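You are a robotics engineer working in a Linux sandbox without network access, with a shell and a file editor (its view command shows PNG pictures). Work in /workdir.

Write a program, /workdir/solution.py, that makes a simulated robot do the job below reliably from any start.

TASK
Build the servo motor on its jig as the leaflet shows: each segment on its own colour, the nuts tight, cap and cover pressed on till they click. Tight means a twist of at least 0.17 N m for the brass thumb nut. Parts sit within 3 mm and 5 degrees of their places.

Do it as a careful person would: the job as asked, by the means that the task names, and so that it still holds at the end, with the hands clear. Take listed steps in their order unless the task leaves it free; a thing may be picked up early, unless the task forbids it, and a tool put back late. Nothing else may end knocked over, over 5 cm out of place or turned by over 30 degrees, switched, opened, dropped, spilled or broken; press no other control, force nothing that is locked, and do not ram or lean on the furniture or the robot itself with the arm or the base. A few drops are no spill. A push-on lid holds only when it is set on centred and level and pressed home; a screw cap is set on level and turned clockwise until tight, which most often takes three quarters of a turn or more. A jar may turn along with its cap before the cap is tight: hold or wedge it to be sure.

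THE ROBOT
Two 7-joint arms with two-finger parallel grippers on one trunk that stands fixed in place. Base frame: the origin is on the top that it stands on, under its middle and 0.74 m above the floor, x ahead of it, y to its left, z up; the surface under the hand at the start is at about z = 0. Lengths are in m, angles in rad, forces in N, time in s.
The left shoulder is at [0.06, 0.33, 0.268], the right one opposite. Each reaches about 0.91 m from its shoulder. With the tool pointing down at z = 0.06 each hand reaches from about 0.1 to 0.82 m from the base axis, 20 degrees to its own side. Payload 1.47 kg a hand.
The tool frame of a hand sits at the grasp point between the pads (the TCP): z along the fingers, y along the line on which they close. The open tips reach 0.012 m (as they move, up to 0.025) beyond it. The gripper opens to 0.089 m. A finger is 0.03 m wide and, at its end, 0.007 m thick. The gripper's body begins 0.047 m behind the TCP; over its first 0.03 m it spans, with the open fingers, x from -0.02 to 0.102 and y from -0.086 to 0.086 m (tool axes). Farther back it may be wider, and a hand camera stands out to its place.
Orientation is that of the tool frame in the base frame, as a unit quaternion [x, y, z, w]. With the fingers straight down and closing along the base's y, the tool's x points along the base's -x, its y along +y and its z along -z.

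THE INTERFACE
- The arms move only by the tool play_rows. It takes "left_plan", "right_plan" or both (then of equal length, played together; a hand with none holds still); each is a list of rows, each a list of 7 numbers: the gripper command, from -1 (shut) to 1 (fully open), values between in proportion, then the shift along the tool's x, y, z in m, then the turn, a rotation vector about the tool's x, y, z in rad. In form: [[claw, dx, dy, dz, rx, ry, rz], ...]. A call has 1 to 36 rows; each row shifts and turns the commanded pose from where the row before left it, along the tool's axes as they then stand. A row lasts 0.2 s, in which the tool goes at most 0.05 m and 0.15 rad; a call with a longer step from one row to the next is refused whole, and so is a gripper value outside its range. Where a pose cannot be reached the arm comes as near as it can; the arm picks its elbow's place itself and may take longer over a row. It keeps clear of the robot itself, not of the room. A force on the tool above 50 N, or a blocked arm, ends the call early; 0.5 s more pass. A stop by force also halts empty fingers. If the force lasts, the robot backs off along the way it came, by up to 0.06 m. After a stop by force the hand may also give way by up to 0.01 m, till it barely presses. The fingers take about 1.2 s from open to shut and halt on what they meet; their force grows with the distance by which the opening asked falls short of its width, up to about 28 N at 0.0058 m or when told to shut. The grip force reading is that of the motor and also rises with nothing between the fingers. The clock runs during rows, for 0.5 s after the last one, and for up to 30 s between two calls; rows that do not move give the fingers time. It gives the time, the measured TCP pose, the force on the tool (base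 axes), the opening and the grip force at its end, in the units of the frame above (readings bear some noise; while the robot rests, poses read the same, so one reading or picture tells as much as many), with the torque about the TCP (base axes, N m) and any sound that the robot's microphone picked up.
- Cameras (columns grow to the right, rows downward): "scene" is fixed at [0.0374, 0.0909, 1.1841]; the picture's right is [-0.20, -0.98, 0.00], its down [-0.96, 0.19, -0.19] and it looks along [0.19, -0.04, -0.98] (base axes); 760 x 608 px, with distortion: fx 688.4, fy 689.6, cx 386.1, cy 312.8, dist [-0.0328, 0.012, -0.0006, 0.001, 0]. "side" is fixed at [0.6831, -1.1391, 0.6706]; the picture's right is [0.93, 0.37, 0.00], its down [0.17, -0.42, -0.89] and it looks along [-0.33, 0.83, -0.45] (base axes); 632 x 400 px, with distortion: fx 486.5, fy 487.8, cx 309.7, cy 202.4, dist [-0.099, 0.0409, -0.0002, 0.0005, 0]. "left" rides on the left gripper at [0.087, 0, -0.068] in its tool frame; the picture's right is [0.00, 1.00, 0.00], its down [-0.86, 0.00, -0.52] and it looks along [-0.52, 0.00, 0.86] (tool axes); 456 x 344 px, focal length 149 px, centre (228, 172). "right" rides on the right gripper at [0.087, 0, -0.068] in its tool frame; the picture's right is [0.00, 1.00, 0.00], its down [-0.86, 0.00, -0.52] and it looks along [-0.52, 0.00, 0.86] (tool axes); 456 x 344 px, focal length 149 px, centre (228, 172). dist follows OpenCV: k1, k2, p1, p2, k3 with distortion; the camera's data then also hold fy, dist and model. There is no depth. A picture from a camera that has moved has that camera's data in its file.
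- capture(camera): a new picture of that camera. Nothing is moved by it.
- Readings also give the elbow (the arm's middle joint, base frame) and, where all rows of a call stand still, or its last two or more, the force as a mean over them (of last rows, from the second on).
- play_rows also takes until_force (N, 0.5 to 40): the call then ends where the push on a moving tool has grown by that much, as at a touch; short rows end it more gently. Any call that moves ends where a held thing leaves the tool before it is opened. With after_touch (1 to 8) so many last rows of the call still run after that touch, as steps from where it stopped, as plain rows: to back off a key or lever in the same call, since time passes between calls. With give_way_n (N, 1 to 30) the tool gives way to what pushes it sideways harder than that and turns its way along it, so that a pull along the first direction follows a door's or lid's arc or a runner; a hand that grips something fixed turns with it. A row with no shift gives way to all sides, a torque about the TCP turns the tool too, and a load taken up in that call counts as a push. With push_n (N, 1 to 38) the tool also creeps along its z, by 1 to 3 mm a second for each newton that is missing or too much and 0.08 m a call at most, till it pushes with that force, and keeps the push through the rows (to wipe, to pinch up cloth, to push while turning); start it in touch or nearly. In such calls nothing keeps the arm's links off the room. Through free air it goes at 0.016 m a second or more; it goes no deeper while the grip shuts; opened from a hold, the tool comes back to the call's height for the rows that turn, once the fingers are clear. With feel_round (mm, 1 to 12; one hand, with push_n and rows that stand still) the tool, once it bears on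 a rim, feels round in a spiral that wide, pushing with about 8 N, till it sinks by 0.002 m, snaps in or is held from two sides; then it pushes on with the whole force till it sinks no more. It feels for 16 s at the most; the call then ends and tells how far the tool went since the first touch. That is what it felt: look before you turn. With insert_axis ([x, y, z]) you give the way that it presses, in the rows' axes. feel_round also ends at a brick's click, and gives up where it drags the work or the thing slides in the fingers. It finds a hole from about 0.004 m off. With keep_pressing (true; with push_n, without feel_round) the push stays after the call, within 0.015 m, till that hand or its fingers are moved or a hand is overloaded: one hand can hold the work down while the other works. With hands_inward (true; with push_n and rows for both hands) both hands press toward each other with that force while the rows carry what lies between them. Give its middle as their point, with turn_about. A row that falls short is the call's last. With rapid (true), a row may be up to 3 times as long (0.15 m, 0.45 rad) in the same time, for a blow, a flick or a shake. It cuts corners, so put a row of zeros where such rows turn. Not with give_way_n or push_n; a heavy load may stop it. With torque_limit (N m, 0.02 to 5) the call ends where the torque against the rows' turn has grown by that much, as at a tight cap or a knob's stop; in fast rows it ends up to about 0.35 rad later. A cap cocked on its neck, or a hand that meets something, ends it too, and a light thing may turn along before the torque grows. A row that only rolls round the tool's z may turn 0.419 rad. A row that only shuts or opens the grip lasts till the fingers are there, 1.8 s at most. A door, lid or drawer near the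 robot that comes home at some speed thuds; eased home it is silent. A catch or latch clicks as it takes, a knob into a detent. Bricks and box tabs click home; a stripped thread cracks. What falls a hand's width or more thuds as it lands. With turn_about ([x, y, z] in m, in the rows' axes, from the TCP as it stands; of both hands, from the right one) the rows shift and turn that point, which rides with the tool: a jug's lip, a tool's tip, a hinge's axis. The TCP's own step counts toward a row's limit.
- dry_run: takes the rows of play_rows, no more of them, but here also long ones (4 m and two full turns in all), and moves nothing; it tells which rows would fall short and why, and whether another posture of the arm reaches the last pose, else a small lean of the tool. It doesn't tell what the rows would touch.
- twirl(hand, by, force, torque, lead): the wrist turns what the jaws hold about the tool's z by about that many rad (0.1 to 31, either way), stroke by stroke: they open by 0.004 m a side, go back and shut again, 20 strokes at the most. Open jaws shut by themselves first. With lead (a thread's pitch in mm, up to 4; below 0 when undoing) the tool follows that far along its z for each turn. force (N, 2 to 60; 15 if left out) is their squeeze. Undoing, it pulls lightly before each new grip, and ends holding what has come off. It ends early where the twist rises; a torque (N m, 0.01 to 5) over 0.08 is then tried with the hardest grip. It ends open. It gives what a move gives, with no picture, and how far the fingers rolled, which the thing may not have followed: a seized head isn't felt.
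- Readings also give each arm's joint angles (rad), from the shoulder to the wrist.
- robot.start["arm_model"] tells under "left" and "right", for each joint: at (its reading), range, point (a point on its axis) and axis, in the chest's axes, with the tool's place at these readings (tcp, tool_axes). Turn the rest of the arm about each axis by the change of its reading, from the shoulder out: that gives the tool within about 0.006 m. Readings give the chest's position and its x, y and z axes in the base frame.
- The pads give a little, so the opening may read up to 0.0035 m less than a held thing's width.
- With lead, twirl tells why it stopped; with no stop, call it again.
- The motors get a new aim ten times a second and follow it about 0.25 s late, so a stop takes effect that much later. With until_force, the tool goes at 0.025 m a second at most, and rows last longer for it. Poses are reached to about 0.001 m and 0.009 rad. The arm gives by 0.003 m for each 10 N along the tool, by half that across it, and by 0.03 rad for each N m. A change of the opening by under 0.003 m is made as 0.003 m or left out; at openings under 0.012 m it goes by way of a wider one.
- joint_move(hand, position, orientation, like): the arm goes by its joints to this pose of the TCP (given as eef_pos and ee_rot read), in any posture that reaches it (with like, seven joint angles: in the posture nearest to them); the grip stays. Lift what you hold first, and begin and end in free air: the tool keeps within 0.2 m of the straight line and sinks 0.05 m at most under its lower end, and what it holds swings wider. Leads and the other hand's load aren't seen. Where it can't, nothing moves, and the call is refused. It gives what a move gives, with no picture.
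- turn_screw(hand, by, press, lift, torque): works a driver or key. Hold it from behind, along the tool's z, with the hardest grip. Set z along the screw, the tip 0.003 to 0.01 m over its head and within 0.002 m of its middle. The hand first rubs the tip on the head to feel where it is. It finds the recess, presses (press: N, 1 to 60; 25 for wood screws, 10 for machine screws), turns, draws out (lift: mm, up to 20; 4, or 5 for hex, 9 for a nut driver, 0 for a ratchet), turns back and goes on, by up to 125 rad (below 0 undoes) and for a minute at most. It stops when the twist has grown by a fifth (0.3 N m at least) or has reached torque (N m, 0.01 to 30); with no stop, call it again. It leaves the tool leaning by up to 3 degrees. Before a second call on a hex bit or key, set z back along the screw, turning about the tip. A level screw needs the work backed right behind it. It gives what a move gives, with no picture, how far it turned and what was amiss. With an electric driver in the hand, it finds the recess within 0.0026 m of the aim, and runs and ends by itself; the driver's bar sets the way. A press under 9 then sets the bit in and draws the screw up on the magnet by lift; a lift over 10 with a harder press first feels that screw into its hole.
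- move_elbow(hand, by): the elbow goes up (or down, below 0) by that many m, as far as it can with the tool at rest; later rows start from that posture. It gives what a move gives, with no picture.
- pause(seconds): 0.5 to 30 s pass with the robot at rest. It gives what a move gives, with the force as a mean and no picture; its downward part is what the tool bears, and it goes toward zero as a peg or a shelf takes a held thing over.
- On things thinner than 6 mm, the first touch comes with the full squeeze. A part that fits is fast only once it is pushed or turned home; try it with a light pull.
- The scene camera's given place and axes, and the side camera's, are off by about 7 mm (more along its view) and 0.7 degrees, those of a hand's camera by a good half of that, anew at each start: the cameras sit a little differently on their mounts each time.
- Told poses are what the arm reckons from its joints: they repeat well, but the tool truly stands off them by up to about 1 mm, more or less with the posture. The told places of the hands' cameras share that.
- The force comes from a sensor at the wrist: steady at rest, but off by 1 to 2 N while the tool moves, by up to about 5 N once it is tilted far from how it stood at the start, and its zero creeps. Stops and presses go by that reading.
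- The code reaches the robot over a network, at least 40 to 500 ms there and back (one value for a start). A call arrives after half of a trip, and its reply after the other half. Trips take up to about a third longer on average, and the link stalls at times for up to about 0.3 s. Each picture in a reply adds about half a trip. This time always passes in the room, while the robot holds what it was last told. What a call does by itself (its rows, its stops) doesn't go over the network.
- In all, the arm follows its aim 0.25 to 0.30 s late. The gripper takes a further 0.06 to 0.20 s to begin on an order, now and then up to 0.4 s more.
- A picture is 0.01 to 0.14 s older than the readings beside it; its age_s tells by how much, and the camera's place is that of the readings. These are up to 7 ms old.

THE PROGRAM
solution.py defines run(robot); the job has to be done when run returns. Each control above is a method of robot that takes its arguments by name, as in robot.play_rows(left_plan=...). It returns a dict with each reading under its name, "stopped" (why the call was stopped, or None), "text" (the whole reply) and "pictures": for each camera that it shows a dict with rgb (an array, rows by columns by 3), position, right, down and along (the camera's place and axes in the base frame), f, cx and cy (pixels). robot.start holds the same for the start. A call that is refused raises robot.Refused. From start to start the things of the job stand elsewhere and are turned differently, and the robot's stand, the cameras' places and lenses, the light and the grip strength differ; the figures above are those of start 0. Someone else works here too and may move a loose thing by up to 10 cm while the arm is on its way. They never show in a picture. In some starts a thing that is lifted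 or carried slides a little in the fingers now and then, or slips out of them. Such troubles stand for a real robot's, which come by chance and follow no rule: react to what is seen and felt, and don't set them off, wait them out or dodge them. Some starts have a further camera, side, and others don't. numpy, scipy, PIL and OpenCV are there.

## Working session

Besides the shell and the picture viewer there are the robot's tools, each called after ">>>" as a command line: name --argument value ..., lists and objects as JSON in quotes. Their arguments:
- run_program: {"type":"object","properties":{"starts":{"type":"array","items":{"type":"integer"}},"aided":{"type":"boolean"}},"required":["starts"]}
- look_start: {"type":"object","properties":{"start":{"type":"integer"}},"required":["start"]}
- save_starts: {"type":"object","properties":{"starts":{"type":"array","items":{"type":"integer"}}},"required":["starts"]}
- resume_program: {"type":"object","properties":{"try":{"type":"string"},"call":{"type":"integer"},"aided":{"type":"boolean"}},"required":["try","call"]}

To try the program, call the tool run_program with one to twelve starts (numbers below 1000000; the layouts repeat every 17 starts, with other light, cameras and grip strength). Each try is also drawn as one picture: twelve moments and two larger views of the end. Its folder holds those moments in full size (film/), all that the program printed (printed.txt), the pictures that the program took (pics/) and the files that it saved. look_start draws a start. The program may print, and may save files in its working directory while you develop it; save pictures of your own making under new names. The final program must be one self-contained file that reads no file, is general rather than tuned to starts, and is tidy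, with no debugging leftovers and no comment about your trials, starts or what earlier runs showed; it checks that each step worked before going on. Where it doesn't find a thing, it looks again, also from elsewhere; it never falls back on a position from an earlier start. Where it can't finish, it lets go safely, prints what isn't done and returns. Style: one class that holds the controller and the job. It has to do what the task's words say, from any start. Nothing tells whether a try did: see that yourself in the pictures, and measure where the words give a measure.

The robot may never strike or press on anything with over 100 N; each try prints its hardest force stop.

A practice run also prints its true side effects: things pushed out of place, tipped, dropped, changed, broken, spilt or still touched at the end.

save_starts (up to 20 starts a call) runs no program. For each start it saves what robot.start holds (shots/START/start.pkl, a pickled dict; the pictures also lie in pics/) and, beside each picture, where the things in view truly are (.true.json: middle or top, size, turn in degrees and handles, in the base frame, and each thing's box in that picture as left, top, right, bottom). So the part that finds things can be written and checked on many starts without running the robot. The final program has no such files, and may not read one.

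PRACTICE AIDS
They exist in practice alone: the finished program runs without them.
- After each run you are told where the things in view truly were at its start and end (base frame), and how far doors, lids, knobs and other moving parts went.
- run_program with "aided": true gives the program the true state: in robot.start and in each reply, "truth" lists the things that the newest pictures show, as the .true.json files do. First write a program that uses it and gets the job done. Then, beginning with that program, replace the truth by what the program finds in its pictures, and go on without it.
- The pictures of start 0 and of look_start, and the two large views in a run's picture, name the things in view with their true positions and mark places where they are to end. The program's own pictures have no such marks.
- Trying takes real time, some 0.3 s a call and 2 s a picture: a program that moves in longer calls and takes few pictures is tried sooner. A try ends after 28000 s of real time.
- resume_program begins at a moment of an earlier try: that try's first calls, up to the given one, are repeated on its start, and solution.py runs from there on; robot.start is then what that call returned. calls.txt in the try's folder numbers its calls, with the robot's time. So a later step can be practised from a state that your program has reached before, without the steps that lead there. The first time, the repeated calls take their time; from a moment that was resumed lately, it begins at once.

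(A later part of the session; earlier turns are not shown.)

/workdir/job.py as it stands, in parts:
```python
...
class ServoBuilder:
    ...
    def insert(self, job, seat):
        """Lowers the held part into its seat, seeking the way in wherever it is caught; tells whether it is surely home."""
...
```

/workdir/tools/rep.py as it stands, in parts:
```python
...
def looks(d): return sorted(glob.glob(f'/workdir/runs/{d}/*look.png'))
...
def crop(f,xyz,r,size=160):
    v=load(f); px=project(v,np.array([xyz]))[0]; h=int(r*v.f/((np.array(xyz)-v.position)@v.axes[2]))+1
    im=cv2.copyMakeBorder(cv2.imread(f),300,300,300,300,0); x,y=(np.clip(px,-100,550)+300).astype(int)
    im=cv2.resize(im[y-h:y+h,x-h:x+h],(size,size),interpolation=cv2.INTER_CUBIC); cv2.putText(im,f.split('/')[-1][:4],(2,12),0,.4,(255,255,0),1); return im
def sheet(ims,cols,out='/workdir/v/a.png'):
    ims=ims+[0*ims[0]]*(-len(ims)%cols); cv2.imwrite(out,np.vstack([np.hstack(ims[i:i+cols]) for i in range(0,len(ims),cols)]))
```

```bash
cd /workdir && cat > /tmp/a.py <<'E'
import sys; sys.path.insert(0,'/workdir/tools')
from rep import *
ims=[]
for d,lo,hi,c in (('065_start8999',603,613,(.39,-.05,.08)),('065_start8993',1203,1212,(.30,-.03,.08))):
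    for f in looks(d):
        if lo<=int(f.split('/')[-1][:4])<=hi: ims.append(crop(f,c,.1,300))
sheet(ims,4)
E
python3 /tmp/a.py; grep -E '^##' runs/065_start8993/log.txt | sed -n '/STEP housing/,$p' | cut -c1-130
```

```text
## ==== STEP housing call 711
## inspect housing right shift [-1.5 -0.4] err [-0.5  0.4]  0
## take housing right cost 0.0 gripcost 0.0 seat [340.5   0.4 230.4]
## grasp housing inhand err [ 0.7  1.3 -0.1] tilt 0
## TEST DROP
## SLIP housing after 11s foot 182 d_jig 58
## -> [-39.3   6.9  94. ] tilt 55
## the housing slipped out of the fingers
## ==== STEP housing call 727
## lean housing [306.9 -49.5  92.2] 53 0.97
## take housing left cost 4.3 gripcost 4.1 seat [0. 0. 0.]
## the fingers met something on their way to the housing
## ==== STEP housing call 749
## lean housing [306.6 -49.3  92.6] 53 0.98
## take housing right cost 4.1 gripcost 4.1 seat [0. 0. 0.]
## the fingers met something on their way to the housing
## ==== STEP housing call 773
## lean housing [306.9 -49.5  92.7] 53 1.0
## take housing right cost 4.1 gripcost 4.1 seat [0. 0. 0.]
## the fingers met something on their way to the housing
## ==== STEP housing call 791
## fallen housing call 793 lying [313.2 -49.9 110.8] foot 93  true (array([306., -50.,  93.]), 55, 176.0)
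## fallen housing call 800 lying [318.1 -49.7 170.3] foot 93  true (array([306., -50.,  93.]), 55, 176.0)
## drag housing left -20.0
##   from [318.1 -49.7] to [ 333.6 -107.6]
## stock 5 [('housing', 'L', [334.0, -108.0], 93, np.float64(0.56), 'LOST')] 2
## stock 21 [('housing', 'L', [290.0, -59.0], 12, np.float64(0.29), '')] 4
## fallen housing call 882 lying [292.5 -61.8 100.2] foot 12  true (array([301., -47.,  92.]), 57, 158.0)
## take housing left cost 4.6 gripcost 0.0 seat [414. 255.  90.]
## the fingers met something on their way to the housing
## ==== STEP housing call 886
## lean housing [303.8 -48.7  91.5] 54 0.99
## take housing left cost 4.4 gripcost 4.2 seat [0. 0. 0.]
## the fingers met something on their way to the housing
## ==== STEP housing call 912
## lean housing [303.7 -48.4  91.4] 55 0.99
## take housing left cost 4.4 gripcost 4.2 seat [0. 0. 0.]
## the fingers met something on their way to the housing
## ==== STEP housing call 939
## fallen housing call 946 lying [309.5 -40.7 114.4] foot 91  true (array([303., -49.,  92.]), 57, 163.0)
## drag housing right -20.0
##   from [309.5 -40.7] to [267.1   1.7]
## stock 5 [('housing', 'L', [267.0, 2.0], 91, np.float64(0.29), 'LOST')] 2
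## stock 21 [('housing', 'L', [289.0, -56.0], 12, np.float64(0.3), '')] 3
## fallen housing call 1026 upright [295.5 -56.5   0. ] foot 12  true (array([299., -47.,  92.]), 57, 164.0)
## take housing left cost 3.2 gripcost 0.0 seat [162. -39. 105.]
## the fingers met something on their way to the housing
## ==== STEP housing call 1032
## lean housing [297.3 -44.   91.9] 54 1.0
## take housing left cost 4.4 gripcost 4.2 seat [0. 0. 0.]
## the fingers met something on their way to the housing
## ==== STEP housing call 1058
## lean housing [297.2 -44.4  90.7] 55 0.97
## take housing left cost 4.4 gripcost 4.2 seat [0. 0. 0.]
## the fingers met something on their way to the housing
## ==== STEP housing call 1087
## fallen housing call 1094 lying [304.5 -39.2 118.5] foot 91  true (array([296., -46.,  91.]), 58, 163.0)
## fallen housing call 1101 lying [300.3 -39.8 145.6] foot 91  true (array([296., -46.,  91.]), 58, 163.0)
## fallen housing call 1108 lying [305.3 -39.  121.6] foot 91  true (array([296., -46.,  91.]), 58, 163.0)
## drag housing left -20.0
##   from [305.3 -39. ] to [262.9   3.4]
## stock 5 [('housing', 'L', [263.0, 3.0], 91, np.float64(0.3), 'LOST')] 1
## stock 21 [('housing', 'L', [281.0, -48.0], 12, np.float64(0.34), '')] 3
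## fallen housing call 1189 lying [287.1 -52.9  51.7] foot 12  true (array([287., -44.,  87.]), 61, 162.0)
## take housing left cost 7.0 gripcost 3.0 seat [414. 255. 270.]
## the fingers met something on their way to the housing
## ==== STEP housing call 1195
## lean housing [287.7 -45.1  85.9] 58 0.98
## take housing left cost 4.7 gripcost 4.5 seat [0. 0. 0.]
## the fingers met something on their way to the housing
```

View /workdir/v/a.png

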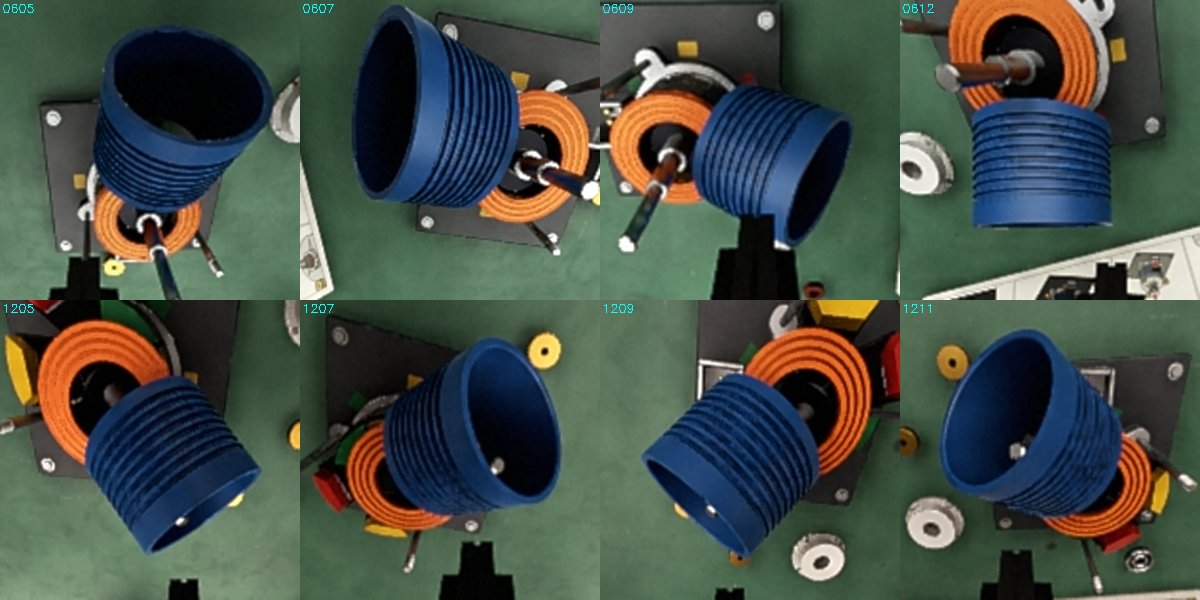

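```bash
cd /workdir && cat src/e_look.py
```

```text
    # ------------------------------------------------------------ looking

    def look(self, hand):
        return make_view(self.robot.capture(camera=hand)['pictures'][hand], self.mounts[hand])

    def map_room(self, heights):
        """Keeps, for each height level, how far each cell is from anything fixed that reaches it."""
        heights = cv2.morphologyEx(cv2.morphologyEx(heights, cv2.MORPH_OPEN, np.ones((3, 3))), cv2.MORPH_CLOSE, np.ones((7, 7)))
        self.room = np.dstack([CELL * cv2.distanceTransform((heights < level - 15 * MM).astype('u1'), cv2.DIST_L2, 3) for level in LEVELS])

    def survey(self):
        """Pictures of the whole bench from above everything that stands on it."""
        views = []
        for hand in SIDES:
            for radius, bearing in SURVEY:
                self.travel(hand, *self.polar_pose(hand, radius, bearing, 0.34))
                views.append(self.look(hand))
        return views

    def views_round(self, hand, xy, stations, back=35 * MM):
        """Pictures of a place with the camera so far back from it; a station is a turn away from the easiest yaw, and a height."""
        views, bearing = [], self.wrist(hand, np.r_[xy, 0], pointing_down(0))[0]
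        for away, z in stations:
            axes = pointing_down(bearing + np.pi + away)
            position = self.within_reach(hand, np.r_[xy, z] + axes[:, 0] * (back - CAMERA[0]), axes, z)
            while position[2] < 0.34 and min(self.gap(position + self.body(hand) @ axes.T, self.obstacles())) < 20 * MM:
                position = self.within_reach(hand, position, axes, position[2] + 20 * MM)
            if self.strain(hand, position, axes, -10 * MM) < np.inf:
                with suppress(self.robot.Refused):
                    self.travel(hand, position, axes)
                    views.append(self.look(hand))
        return views

    def views_near(self, xy):
        """Pictures of a place from all round, by the arm that suits it best and, if that gets too few, by the other."""
        views = []
        for hand in sorted(SIDES, key=lambda hand: abs(norm(xy - self.arms[hand].shoulder[:2]) - 0.37)):
            if len(views) < 3:
                views += self.views_round(hand, xy, ((0, 0.3), (-0.8, 0.2), (-2.2, 0.2), (0.8, 0.2), (2.2, 0.2)), 55 * MM)
        return views

    def calibrate(self, hand, guess):
        """Finds the camera's mount and the jig's pose, as this arm reckons it, from close pictures of the jig."""
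        views = self.views_round(hand, guess[:2], ((0, 0.27), (-0.7, 0.18), (-2.1, 0.18), (0.7, 0.18), (2.1, 0.18)))
        if not views:
            raise RuntimeError(f'the {hand} arm does not reach the jig')
        numbers, agreement = fit_edges(views, JIG_RIMS, guess, [5 * MM, 5 * MM, 2 * DEG] + [4 * MM] * 3 + [0.007] * 3,
                                       (8, 6, 4, 3, 2, 2), JIG_TABS)
        if agreement < 0.45 or norm(numbers[3:6]) > 25 * MM:
            raise RuntimeError(f'the {hand} camera did not make out the jig')
        self.jig[hand], self.mounts[hand][:] = numbers[:3], numbers[3:9]
        return views

    def read_colours(self, views):
        """The colour of each pocket: the two of each colour that suit the pictures best."""
        spots = np.vstack([circle(3, 28, 6, (31, 0)), circle(2.5, 12, 4, (55, 0))])
        spots = placed(around(spots, POCKETS), next(iter(self.jig.values()))).reshape(len(POCKETS), -1, 5)
        votes = {colour: sum(sample(likeness(view.raw, colour), project(view, spots)).mean(1) for view in views) for colour in COLOURS}
        return max(set(itertools.permutations(COLOURS * 2)), key=lambda order: sum(votes[colour][k] for k, colour in enumerate(order)))

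    def off_fixtures(self):
        """The cells in which a loose part can stand."""
        return (tops_near(self.obstacles()[:2 * POSTS], GRID, 3 * MM) == 0) & (self.from_plate(GRID) > 3 * MM)

    def get_bearings(self):
        """Finds the jig, its colours, the parts and the fixed things round them."""
        self.map_room(np.zeros(CELLS, 'f4'))
        for hand in SIDES:
            self.move(hand, np.r_[self.pose(hand)[0][:2], 0.36])
        self.park('right')
        views = self.survey()
        found = sightings(views, JIG, np.ones(CELLS, bool), most=4)
        if not found or found[0][0] < 0.07:
            raise RuntimeError('the jig is not to be seen')
        self.map_room(carve(views))
        close = [view for hand in ('right', 'left') for view in self.calibrate(hand, found[0][1])]
        self.colours = self.read_colours(close)
        heights = carve(views + close)
        self.map_room(cv2.morphologyEx(heights, cv2.MORPH_OPEN, cv2.getStructuringElement(cv2.MORPH_ELLIPSE, (35, 35))))
        self.take_stock(views + close, np.ones(CELLS, bool), 0.05)
        self.background = blank_out(views + close, [part for part in self.loose if part.kind != 'stand'])
        heights[tops_near(self.obstacles()[2 * POSTS:], GRID, 20 * MM) > 0] = 0
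        self.map_room(heights)

    def ledges(self):
        """The surfaces of the jig, the motor and the stand on which a part could come to rest: their cells by their heights."""
        stands = [blocks_at(part.model, part.pose) for part in self.loose if part.kind == 'stand']
        blocks = np.vstack([self.obstacles(loose=False)[2 * POSTS:], *stands])
        tops = tops_near(blocks[blocks[:, 3] + blocks[:, 4] > 15 * MM], GRID, 6 * MM)
        return {float(top): tops == top for top in np.unique(tops)[1:]}

    def credit(self, thing):
        """The score of something that was spotted, less what speaks against it; what was there all along is no lost part."""
        score = thing.score * 0.7 ** sum(thing.kind == kind and norm(thing.pose[:2] - place) < 12 * MM for kind, place in self.misses)
        if thing.fallen and score > 0.1:
            score -= 0.8 * settle(seen_from(self.background, thing.foot), thing.model, thing.pose[:2], cluttered=True)[1]
        if self.from_plate(thing.pose) > 30 * MM:
            score *= 0.5 + ramp(self.room[tuple(cell_of(thing.pose))][0], 0, 18 * MM) / 2
        return score * (1 - ramp(thing.foot, 0, 80 * MM) / 2)

    def take_stock(self, views, region, least):
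        """Brings the list of loose parts up to date within a region of the bench; lost ones may also lie on their side or on the jig."""
        in_doubt = [part for part in self.loose if part.lost or region[tuple(cell_of(part.pose))] and not part.fallen
                    and match(views, part.model, part.pose[None], cluttered=True)[0] < 0.15]
        settled = [part for part in self.loose + self.built if not any(part is other for other in in_doubt)]
        wanted = {kind: model.count - sum(part.kind == kind for part in settled) for kind, model in SHAPES.items()}
        lost, spotted = {part.kind for part in self.loose if part.lost}, []
        for foot, cells in [(0, self.off_fixtures()), *self.ledges().items()]:
            rest = blank_out(views, [part for part in settled if part.foot + part.model.top > foot + 5 * MM or part.kind in lost
                                     or not part.foot and part.kind != 'stand'])
            for kind in lost if foot else filter(wanted.get, wanted):
                spotted += spot(rest, kind, cells & region, foot, kind in lost)
        for thing in spotted:
            thing.score = self.credit(thing)
        for thing in recognise([thing for thing in spotted if thing.score > least], wanted):
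            known = [part for part in in_doubt if part.kind == thing.kind]
            if known:
                old = min(known, key=lambda part: norm(part.pose[:2] - thing.pose[:2]))
                in_doubt, self.loose = others(in_doubt, old), others(self.loose, old)
                thing.fallen = old.lost or thing.model is not SHAPES[thing.kind]
            self.loose.append(thing)

    def candidates(self, kind):
        """The loose parts of a kind. Lost parts are looked for round their last place, and everywhere if none of this kind is left."""
        def known():
            return [part for part in self.loose if part.kind == kind and not part.lost]

        for place in [part.pose[:2] for part in self.loose if part.lost and part.kind == kind]:
            self.take_stock(self.views_near(place), np.linalg.norm(GRID - place, axis=2) < 0.25, 0.25)
        if not known():
            self.take_stock(self.survey() + self.views_near(self.jig['left'][:2]), np.ones(CELLS, bool), 0.05)
        if not known():
            raise RuntimeError(f'the {kind} is not to be seen')
        return known()

    def review(self):
        """After trouble at the jig, once nothing lies on top of the motor: looks whether its segments or its ring are still in place."""
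        if not self.shaken or any(part.foot > 40 * MM and not part.lost for part in self.loose):
            return
        self.shaken, layer = False, self.built[-1].kind.split()[-1] if self.built else None
        if layer in ('segment', 'ring'):
            views = self.views_near(self.jig['left'][:2])
            gone = [part for part in self.built if part.kind.endswith(layer) and presence(views, part) < 0.45]
            for part in gone:
                self.unbuild(part, 0, lost=True)
            if gone:
                raise RuntimeError(f'the {gone[0].kind} has been knocked out of its place')

    def unbuild(self, part, foot, lost):
        """Enters a part that has turned out not to be in its place among the loose ones again."""
        self.built = others(self.built, part)
        self.done.discard(part.job.place)
        part.foot, part.lost, part.fallen = foot, lost, True
        self.loose.append(part)

    def station_over(self, hand, part, yaw):
        """A pose with the camera close above a part, or as nearly as the arm can, and the tool near this yaw."""
        top, radius, blocks, wishes, stations = part.foot + part.model.top, part.model.radius, self.obstacles(), [], []
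        for away, share, tilt in itertools.product((0, 0.8, -0.8, 1.6, -1.6, 2.4, -2.4), (1, 0.5, 0, -0.5), (0, -0.25, 0.25, -0.45)):
            axes = pointing_down(yaw + away, tilt)
            place = part.pose[:2] + (axes[:, 0] * max(0, radius / 2 - 12 * MM) - share * axes @ CAMERA)[:2]
            positions = np.array([(*place, z) for z in top + np.arange(55, 200, 10) * MM])
            x, _, z = ((np.r_[part.pose[:2], top] - positions) @ axes - CAMERA).T
            for position in positions[(np.arctan2(-x - radius, z) > -17 * DEG) & (np.arctan2(radius - x, z) < 36 * DEG)][:1]:
                wishes.append((0.3 * abs(away) + 3 * (1 - share) + 4 * abs(tilt) + self.strain(hand, position, axes, 20 * MM) / 2, position, axes))
        for cost, position, axes in sorted(wishes, key=lambda wish: wish[0]):
            if stations and cost > min(station[0] for station in stations) - 15 * 55 * MM:
                break
            position = self.hover(hand, position, axes)
            to_room = self.gap(position + self.body(hand) @ axes.T, blocks)[1]
            stations.append((cost + 15 * (position[2] - top) + 10 * ramp(to_room, 25 * MM, 0) + self.strain(hand, position, axes, 0) / 2, position, axes))
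        return min(stations, key=lambda station: station[0])[1:]

    def inspect(self, hand, part, yaw):
        """Looks at a part closely and gives it its exact pose and, after a fall, which way up it is."""
        self.travel(hand, *self.station_over(hand, part, yaw))
        views, fits = seen_from([self.look(hand)], part.foot), []
        for model in attitudes(part.kind, True):
            pose, score = settle(views, model, part.pose[:2], cluttered=True)
            pose = true_to_shading(views[0], pose) if model is SHAPES['cap'].lying else pose
            belief = 1 if part.fallen or model is part.model else 0.45
            for flip in (0, np.pi) if model.period > np.pi and part.kind != 'rotor' else (0,):
                spread = 3 * MM, 3 * MM, 10 * DEG * bool(model.period)
                numbers, agreement = fit_edges(views, model.rims, pose + (0, 0, flip), spread, (4, 3, 2, 1.5), swell=0.5)
                merit = belief * score * (agreement + 0.02 * np.cos(numbers[2] - part.pose[2]))
                fits.append((merit, score, agreement, model, numbers[:3] if agreement > 0.25 else pose))
        _, score, agreement, model, pose = max(fits, key=lambda fit: fit[0])
        if score > (0.2 if agreement > 0.25 else 0.45):
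            part.model, part.pose, part.seen_by, part.fallen = model, pose, hand, part.fallen or model is not part.model
            part.inverted = part.fallen and shows_underside(views[0], part)
        elif part.job:
            part.seen_by = hand
        else:
            self.lose(part, f'the {part.kind} is no longer where it was seen')

    def doubt(self, part, trouble):
        """Notes that a part could not be taken; it may have moved or may lie askew."""
        part.snags, part.seen_by, part.fallen = part.snags + 1 + part.fallen, None, True
        raise RuntimeError(trouble)

    def lose(self, part, trouble):
        part.lost, part.job = True, None
        self.misses.append((part.kind, part.pose[:2]))
        raise RuntimeError(trouble)
```

```bash
cd /workdir && cat tools/dev.py
```

```text
"""dev wrapper: logs calls and (aided) truth comparisons"""
import sys,time,json,pickle,traceback,re
sys.path[:0]=['/workdir','/workdir/tools']
import numpy as np, cv2, shutil
shutil.copy('/workdir/job.py','job_used.py')
import job
from job import *
np.set_printoptions(precision=1,suppress=True,linewidth=220)
LIMIT=5400; T0=time.time(); LOG=open('log.txt','w',buffering=1); OUT=[]
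def log(*a): print(*a,file=LOG)
def say(*a): log('##',*a); OUT.append(' '.join(map(str,a)))
job.print=say
NAME={'bearing':'bearing','yellow':'yellow segment','green':'green segment','red stator':'red segment','bus ring':'ring','housing':'housing','rotor':'rotor','shield':'shield','seal':'seal','spacer':'spacer','pulley':'pulley','nut':'nut','cover':'cover','cap':'cap'}
def kind(n): return next((v for k,v in NAME.items() if k in n),n)
def tpose(t):
    k=kind(t['name']); c=np.array(t['centre'][:2]); y=t['yaw']*DEG
    if k=='shield': y+=np.pi/2; c=c-0.0087*heading(y)
    if k=='cover': y+=np.pi/2
    return np.r_[c,y]
class Proxy:
    def __init__(s,r): s.r=r; s.start=r.start; s.Refused=r.Refused; s.n=0; s.truth=[]
    def __getattr__(s,name):
        f=getattr(s.r,name)
        def g(**k):
            s.n+=1
            if time.time()-T0>LIMIT: raise TimeoutError('dev limit')
            try: o=f(**k)
            except s.r.Refused as e: log(s.n,name,'REFUSED',e,{a:np.round(b,3).tolist() if a!='hand' else b for a,b in k.items() if 'plan' not in a}); raise
            if name=='capture':
                t=o.get('truth',[]); s.truth=t['things'] if isinstance(t,dict) else t; s.pic=o['pictures']; log(s.n,'capture',k['camera']); return o
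            if name=='dry_run': log(s.n,name,o['text']); return o
            h=k.get('hand') or ('left' if 'left_plan' in k else 'right')
            R=Rotation.from_quat(o[h+'_ee_rot']).as_matrix()
            ex=[l for l in o['text'].split('\n') if not l.startswith(('left_','right_','chest','t:','stops so','stopped','left joints','right joints','head pan'))]
            log(s.n,f"t={o['t']:.0f}",name[:5],h[0],np.array(o[h+'_eef_pos'])*1000,f"y={yaw_of(R)/DEG:.0f} w={o[h+'_grip_width']*1000:.1f} F={o[h+'_wrist_force']}",
                {a:b for a,b in k.items() if a in('until_force','push_n','feel_round','by','torque')} or '',np.round(o[h+'_joint angles'],1).tolist() if name=='joint_move' else '',f'[{time.time()-T0:.0f}]',re.sub(r'; the commanded.*|stopped in | \((left|right) hand\)','',o['stopped'] or '').replace('the force on the tool changed by as much as was asked','TOUCH'),*ex)
            return o
        return g
class Dev(ServoBuilder):
    peek=True; n=0
    def true(s,k,near,hand=None,name=None):
        if hand:
            p=s.robot.capture(camera=hand)['pictures'][hand]
            if name: s.save(p,name,hand)
        c=[t for t in s.robot.truth if kind(t['name'])==k and (k!='nut' or name=='slip' or norm(np.array(t['centre'][:2])-near[:2])<.03)]
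        return min(c,key=lambda t:norm(np.array(t['centre'][:len(near)])-near)) if c else None
    def save(s,p,name,hand):
        name=f'{s.robot.n:04d}_{name}'.replace(' ','_'); cv2.imwrite(name+'.png',p['rgb'][:,:,::-1])
        P,R=s.pose(hand); j={k:(x.tolist() if hasattr(x,'tolist') else x) for k,x in p.items() if k!='rgb'}|dict(tcp=P.tolist(),axes=R.tolist(),mount=s.mounts[hand].tolist(),hand=hand,truth=s.robot.truth,width=s.width(hand),jig=s.jig[hand].tolist() if hand in s.jig else None)
        if s.held: j|=dict(kind=s.held.part.kind,gp=s.held.grip.position.tolist(),ga=s.held.grip.axes.tolist())
        json.dump(j,open(name+'.json','w'))
    def look(s,hand):
        v=super().look(hand); s.save(s.robot.pic[hand],'look',hand); s.lastlook=s.robot.n; return v
    def get_bearings(s):
        super().get_bearings()
        log('## jig',{h:(j*[1000,1000,1/DEG]) for h,j in s.jig.items()},{h:m*1000 for h,m in s.mounts.items()},s.colours,len(s.loose),'parts')
    def inspect(s,hand,part,yaw):
        p0=part.pose.copy()
        try: super().inspect(hand,part,yaw)
        finally:
            t=s.true(part.kind,part.pose[:2]); ly=part.model is not SHAPES[part.kind]
            if part.fallen or ly: log('## fallen',part.kind,'call',s.lastlook,'lying' if ly else 'inverted' if part.inverted else 'upright',part.pose*[1000,1000,1/DEG],'foot',round(part.foot*1000),'LOST'*bool(part.lost),'true',t and (np.array(t['centre'])*1000,t['tilt'],t['yaw']))
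            elif t: log('## inspect',part.kind,hand,'shift',(part.pose-p0)[:2]*1000,'err',(part.pose-tpose(t))[:2]*1000,round(wrap(part.pose[2]-tpose(t)[2])/DEG,1) if SHAPES[part.kind].period else '',t['tilt'])
    def take_stock(s,views,region,least):
        lost={p.kind for p in s.loose if p.lost}; t=time.time(); super().take_stock(views,region,least)
        if lost: log('## stock',len(views),[(p.kind,'L'*(p.model is not SHAPES[p.kind]),(p.pose[:2]*1000).round().tolist(),round(p.foot*1000),round(p.score,2),'LOST'*bool(p.lost)) for p in s.loose if p.kind in lost],round(time.time()-t))
    def drag(s,way):
        say('drag',way.part.kind,way.hand,round(way.cost,1)); log('##   from',way.part.pose[:2]*1000,'to',way.seat[:2]*1000); super().drag(way)
    def unhook(s,part):
        old=job.fit_lean
        def f(*a):
            r=old(*a); say('lean',part.kind,r[0]*1000,round(np.arccos(r[1][2,2])/DEG),round(r[2],2)); return r
        job.fit_lean=f
        try: super().unhook(part)
        finally: job.fit_lean=old
    def hemmed_in(s,hand,yaw):
        r=super().hemmed_in(hand,yaw); log('## hemmed',r); return r
    def tip(s,way):
        log('## tip',way.part.kind,way.hand,round(way.cost,1),s.now[way.hand+'_joint angles']); super().tip(way); log('   joints',s.now[way.hand+'_joint angles'])
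    def inhand(s,tag):
        h=s.held.hand; P,R=s.pose(h); k=s.held.part.kind; g=s.held.grip
        c=P+R@((np.array([0,0,SHAPES[k].top/2])-g.position)@g.axes)
        t=s.true(k,c,h,tag+'_'+k)
        if t and s.held.part.model is SHAPES[k] and abs(g.axes[2,2])>.85:
            e=(np.r_[tpose(t)[:2],t['centre'][2]]-c)@R*1000; log('##',tag,k,'inhand err',e,'tilt',t['tilt'])
            if norm(e)>2.2 or t['tilt']>2: OUT.append(f"[{tag} {k} {e} tilt {t['tilt']}]")
    def take(s,way):
        log('## take',way.part.kind,way.hand,'cost',round(way.cost,1),'gripcost',round(way.grip.cost,1),'seat',getattr(way,'seat',np.zeros(3))*[1000,1000,1/DEG])
        super().take(way)
        s.t_take=s.now['t']
        if s.peek and not way.part.fallen: s.inhand('grasp')
    def come_down(s,hand,position,axes,*a,**k):
        r=super().come_down(hand,position,axes,*a,**k)
        if s.peek and s.held and position[2]-s.held.grip.position[2]>.03: s.inhand('over')
        return r
    def note(s,hand,reply,aim=None):
        held=s.held
        try: return super().note(hand,reply,aim)
        except RuntimeError:
            P=s.pose(hand)[0]; say(f"SLIP {held.part.kind} after {s.now['t']-getattr(s,'t_take',0):.0f}s foot {(P[2]-held.grip.position[2])*1000:.0f} d_jig {norm(P[:2]-s.jig[hand][:2])*1000:.0f}")
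            if s.peek:
                t=s.true(held.part.kind,P[:2],hand,'slip')
                if t: say('->',(np.array(t['centre'])-np.r_[P[:2],0])*1000,'tilt',t['tilt'])
            raise
    drops=(); near=False
    def carry(s,position,axes):
        h=s.held.hand
        if len(s.built) in s.drops and s.from_plate(position)<0:
            s.drops.remove(len(s.built)); s.rise(h); poses=s.route(h,position,axes); k=max(1,int(len(poses)*s.rng.uniform(.6,1)))
            if s.near: want=s.rng.uniform(.02,.09); k=next((i+1 for i,p in enumerate(poses) if norm((p[0]-p[1]@s.held.grip.axes.T@s.held.grip.position)[:2]-s.jig[h][:2])<want),len(poses))
            for b in range(0,k,MOST_ROWS): s.follow(h,poses[b:min(k,b+MOST_ROWS)])
            held,old=s.held,s.opening[h]; s.held=None; s.set_opening(h,held.grip.width+10*MM); s.now=s.robot.pause(seconds=1); s.held=held; say('TEST DROP'); s.set_opening(h,old)
        super().carry(position,axes)
    def put_down(s,seat):
        OUT.append(f'[put down {s.held.part.kind}]'); super().put_down(seat)
    def fit(s,j):
        log('## ==== STEP',j.kind,'call',s.robot.n); 
        try: pickle.dump({k:v for k,v in s.__dict__.items() if k not in('robot','room','now','background') and not callable(v)},open(f'state_{s.robot.n:04d}.pkl','wb'))
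        except Exception as e: log('nopickle',e)
        super().fit(j)
        if s.peek:
            p=s.built[-1]; t=s.true(p.kind,np.r_[p.pose[:2],p.foot],s.active,'done_'+p.kind)
            if t:
                e=(tpose(t)-p.pose)[:2]*1000; dz=(t['foot_top_z'][0]-j.foot)*1000; log('## done',j.kind,e,'dz',round(dz),'tilt',t['tilt'])
                if norm(e)>2.5 or abs(dz)>1.5 or t['tilt']>2: OUT.append(f"[done {j.kind} {e} dz {dz:.0f} tilt {t['tilt']}]")
    def map_room(s,heights):
        super().map_room(heights); np.save('heights.npy',heights.astype('f2'))
def main(robot,body=lambda b:b.run(),peek=True):
    t=time.time(); b=Dev(Proxy(robot)); b.peek=peek and 'truth' in robot.start
    import os; n=int(os.getcwd().split('start')[-1]); b.rng=np.random.default_rng(n)
    if 6000<n<7000: b.drops=set(b.rng.choice(20,4,replace=False).tolist())
    try: body(b)
    except Exception: log(traceback.format_exc()); OUT.append('EXC '+traceback.format_exc()[-260:])
    OUT[:]=[o for o in OUT if not o.startswith(('caught','felt')) and 'slipped out' not in o]
    print(' | '.join(OUT)[-300:]); print('built',len(b.built),'calls',b.robot.n,'sim',b.now['t'],'real',round(time.time()-t))
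def restore(b,d,n):
    st=pickle.load(open(f'/workdir/runs/{d}/state_{n:04d}.pkl','rb')); b.__dict__.update(st); b.map_room(np.load(f'/workdir/runs/{d}/heights.npy').astype('f4')); b.robot.n=n

def job_for(b,kind):
    if kind.endswith('segment'): return b.segment_step(b.colours.index(kind.split()[0]),[])
    return next(j for j in [FIRST_BEARING]+UP_TO_NUTS+AFTER_NUTS if j.kind==kind)
def cycle(b,j,tips=9):
    """the program's own loop, stopped when the part is ready for the jig or after so many tips"""
    for _ in range(9):
        way=b.checked_way(j)
        if norm(way.seat[:2]-b.seat_pose(way.hand,j,0)[:2])<MM: return way
        if not way.grip.width: b.drag(way); continue
        b.take(way)
        if way.grip.then: b.tip(way); tips-=1
        b.put_down(way.seat); b.rise(way.hand)
        if not tips: return way

def flip(b,kind):
    """really turns a part upside down by two tips"""
    j=job_for(b,kind); p=b.best_way([q for q in b.loose if q.kind==kind and not q.fallen],j).part
    p.fallen=p.inverted=True; p.seen_by=None; old=job.shows_underside; job.shows_underside=lambda v,q:q.model is SHAPES[q.kind]; keep=[q for q in b.loose if q.kind==kind and q is not p]
    for q in keep: q.fallen=False
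    try:
        b.do(cycle,b,j,1); job.shows_underside=old; p=next(q for q in b.loose if q.kind==kind and q.fallen)
        def ins(hand,part,yaw):
            Dev.inspect(b,hand,part,yaw)
            if kind=='nut' and part.model is not SHAPES[kind]: part.pose[2]+=np.pi
        b.inspect=ins; b.do(cycle,b,j,1)
    finally: job.shows_underside=old; b.__dict__.pop('inspect',None)
    return j
```

```bash
cd /workdir && cat > /tmp/b.py <<'E'
import re,glob
import numpy as np
for f in sorted(glob.glob('runs/0[4-6]*/log.txt')):
    L=[l for l in open(f) if l.startswith('##')]
    for i,l in enumerate(L):
        if l.startswith('## stock'):
            for m in re.finditer(r"\('([\w ]+)', '(L?)', \[([-\d.]+), ([-\d.]+)\], (\d+), (?:np.float64\()?([-\d.]+)\)?, ''\)",l):
                k,s,xy=m[1],float(m[6]),np.array([float(m[3]),float(m[4])])
                if s<0.22:
                    nx=next((x for x in L[i+1:i+3] if x.startswith('## fallen '+k)),None)
                    if nx:
                        p=re.search(r'\[ *([-\d.]+) +([-\d.]+)',nx); 
                        if np.hypot(float(p[1])-xy[0],float(p[2])-xy[1])>25: continue
                        t=re.search(r'array\(\[ *([-\d.]+), +([-\d.]+)',nx)
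                        d=t and round(np.hypot(float(t[1])-xy[0],float(t[2])-xy[1]))
                        print(f[5:18],k,m[2],s,'foot',m[5],'d',d,'LOST' in nx)
E
python3 /tmp/b.py | awk '{print}' | sort -k2,2 | head -70
```

```text
063_start6037 housing L 0.19 foot 0 d None False
063_start6048 housing L 0.18 foot 33 d 18 False
065_start8995 housing  0.07 foot 0 d 9318 False
065_start8995 housing L 0.1 foot 0 d 9256 True
065_start8995 housing L 0.12 foot 0 d 9318 False
065_start8995 housing L 0.13 foot 0 d 9273 False
065_start8995 housing L 0.13 foot 0 d 9351 False
065_start8995 housing L 0.14 foot 0 d 9301 True
065_start9003 housing  0.07 foot 0 d 5739 False
065_start9003 housing  0.07 foot 0 d 5741 False
065_start9003 housing  0.08 foot 0 d 5759 True
065_start9003 housing L 0.06 foot 0 d 5771 True
065_start9003 housing L 0.08 foot 0 d 5774 True
056_start6019 nut  0.07 foot 12 d None False
056_start6019 nut  0.09 foot 12 d None False
056_start6019 nut  0.09 foot 12 d None False
056_start6019 nut L 0.08 foot 0 d None False
056_start6019 nut L 0.08 foot 0 d None False
048_start2020 red segment  0.2 foot 0 d 3 False
048_start3010 ring  0.16 foot 0 d 1 False
055_start6016 rotor L 0.21 foot 12 d 381 False
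055_start6016 rotor L 0.21 foot 12 d 466 True
056_start6028 rotor  0.15 foot 12 d 14 False
```

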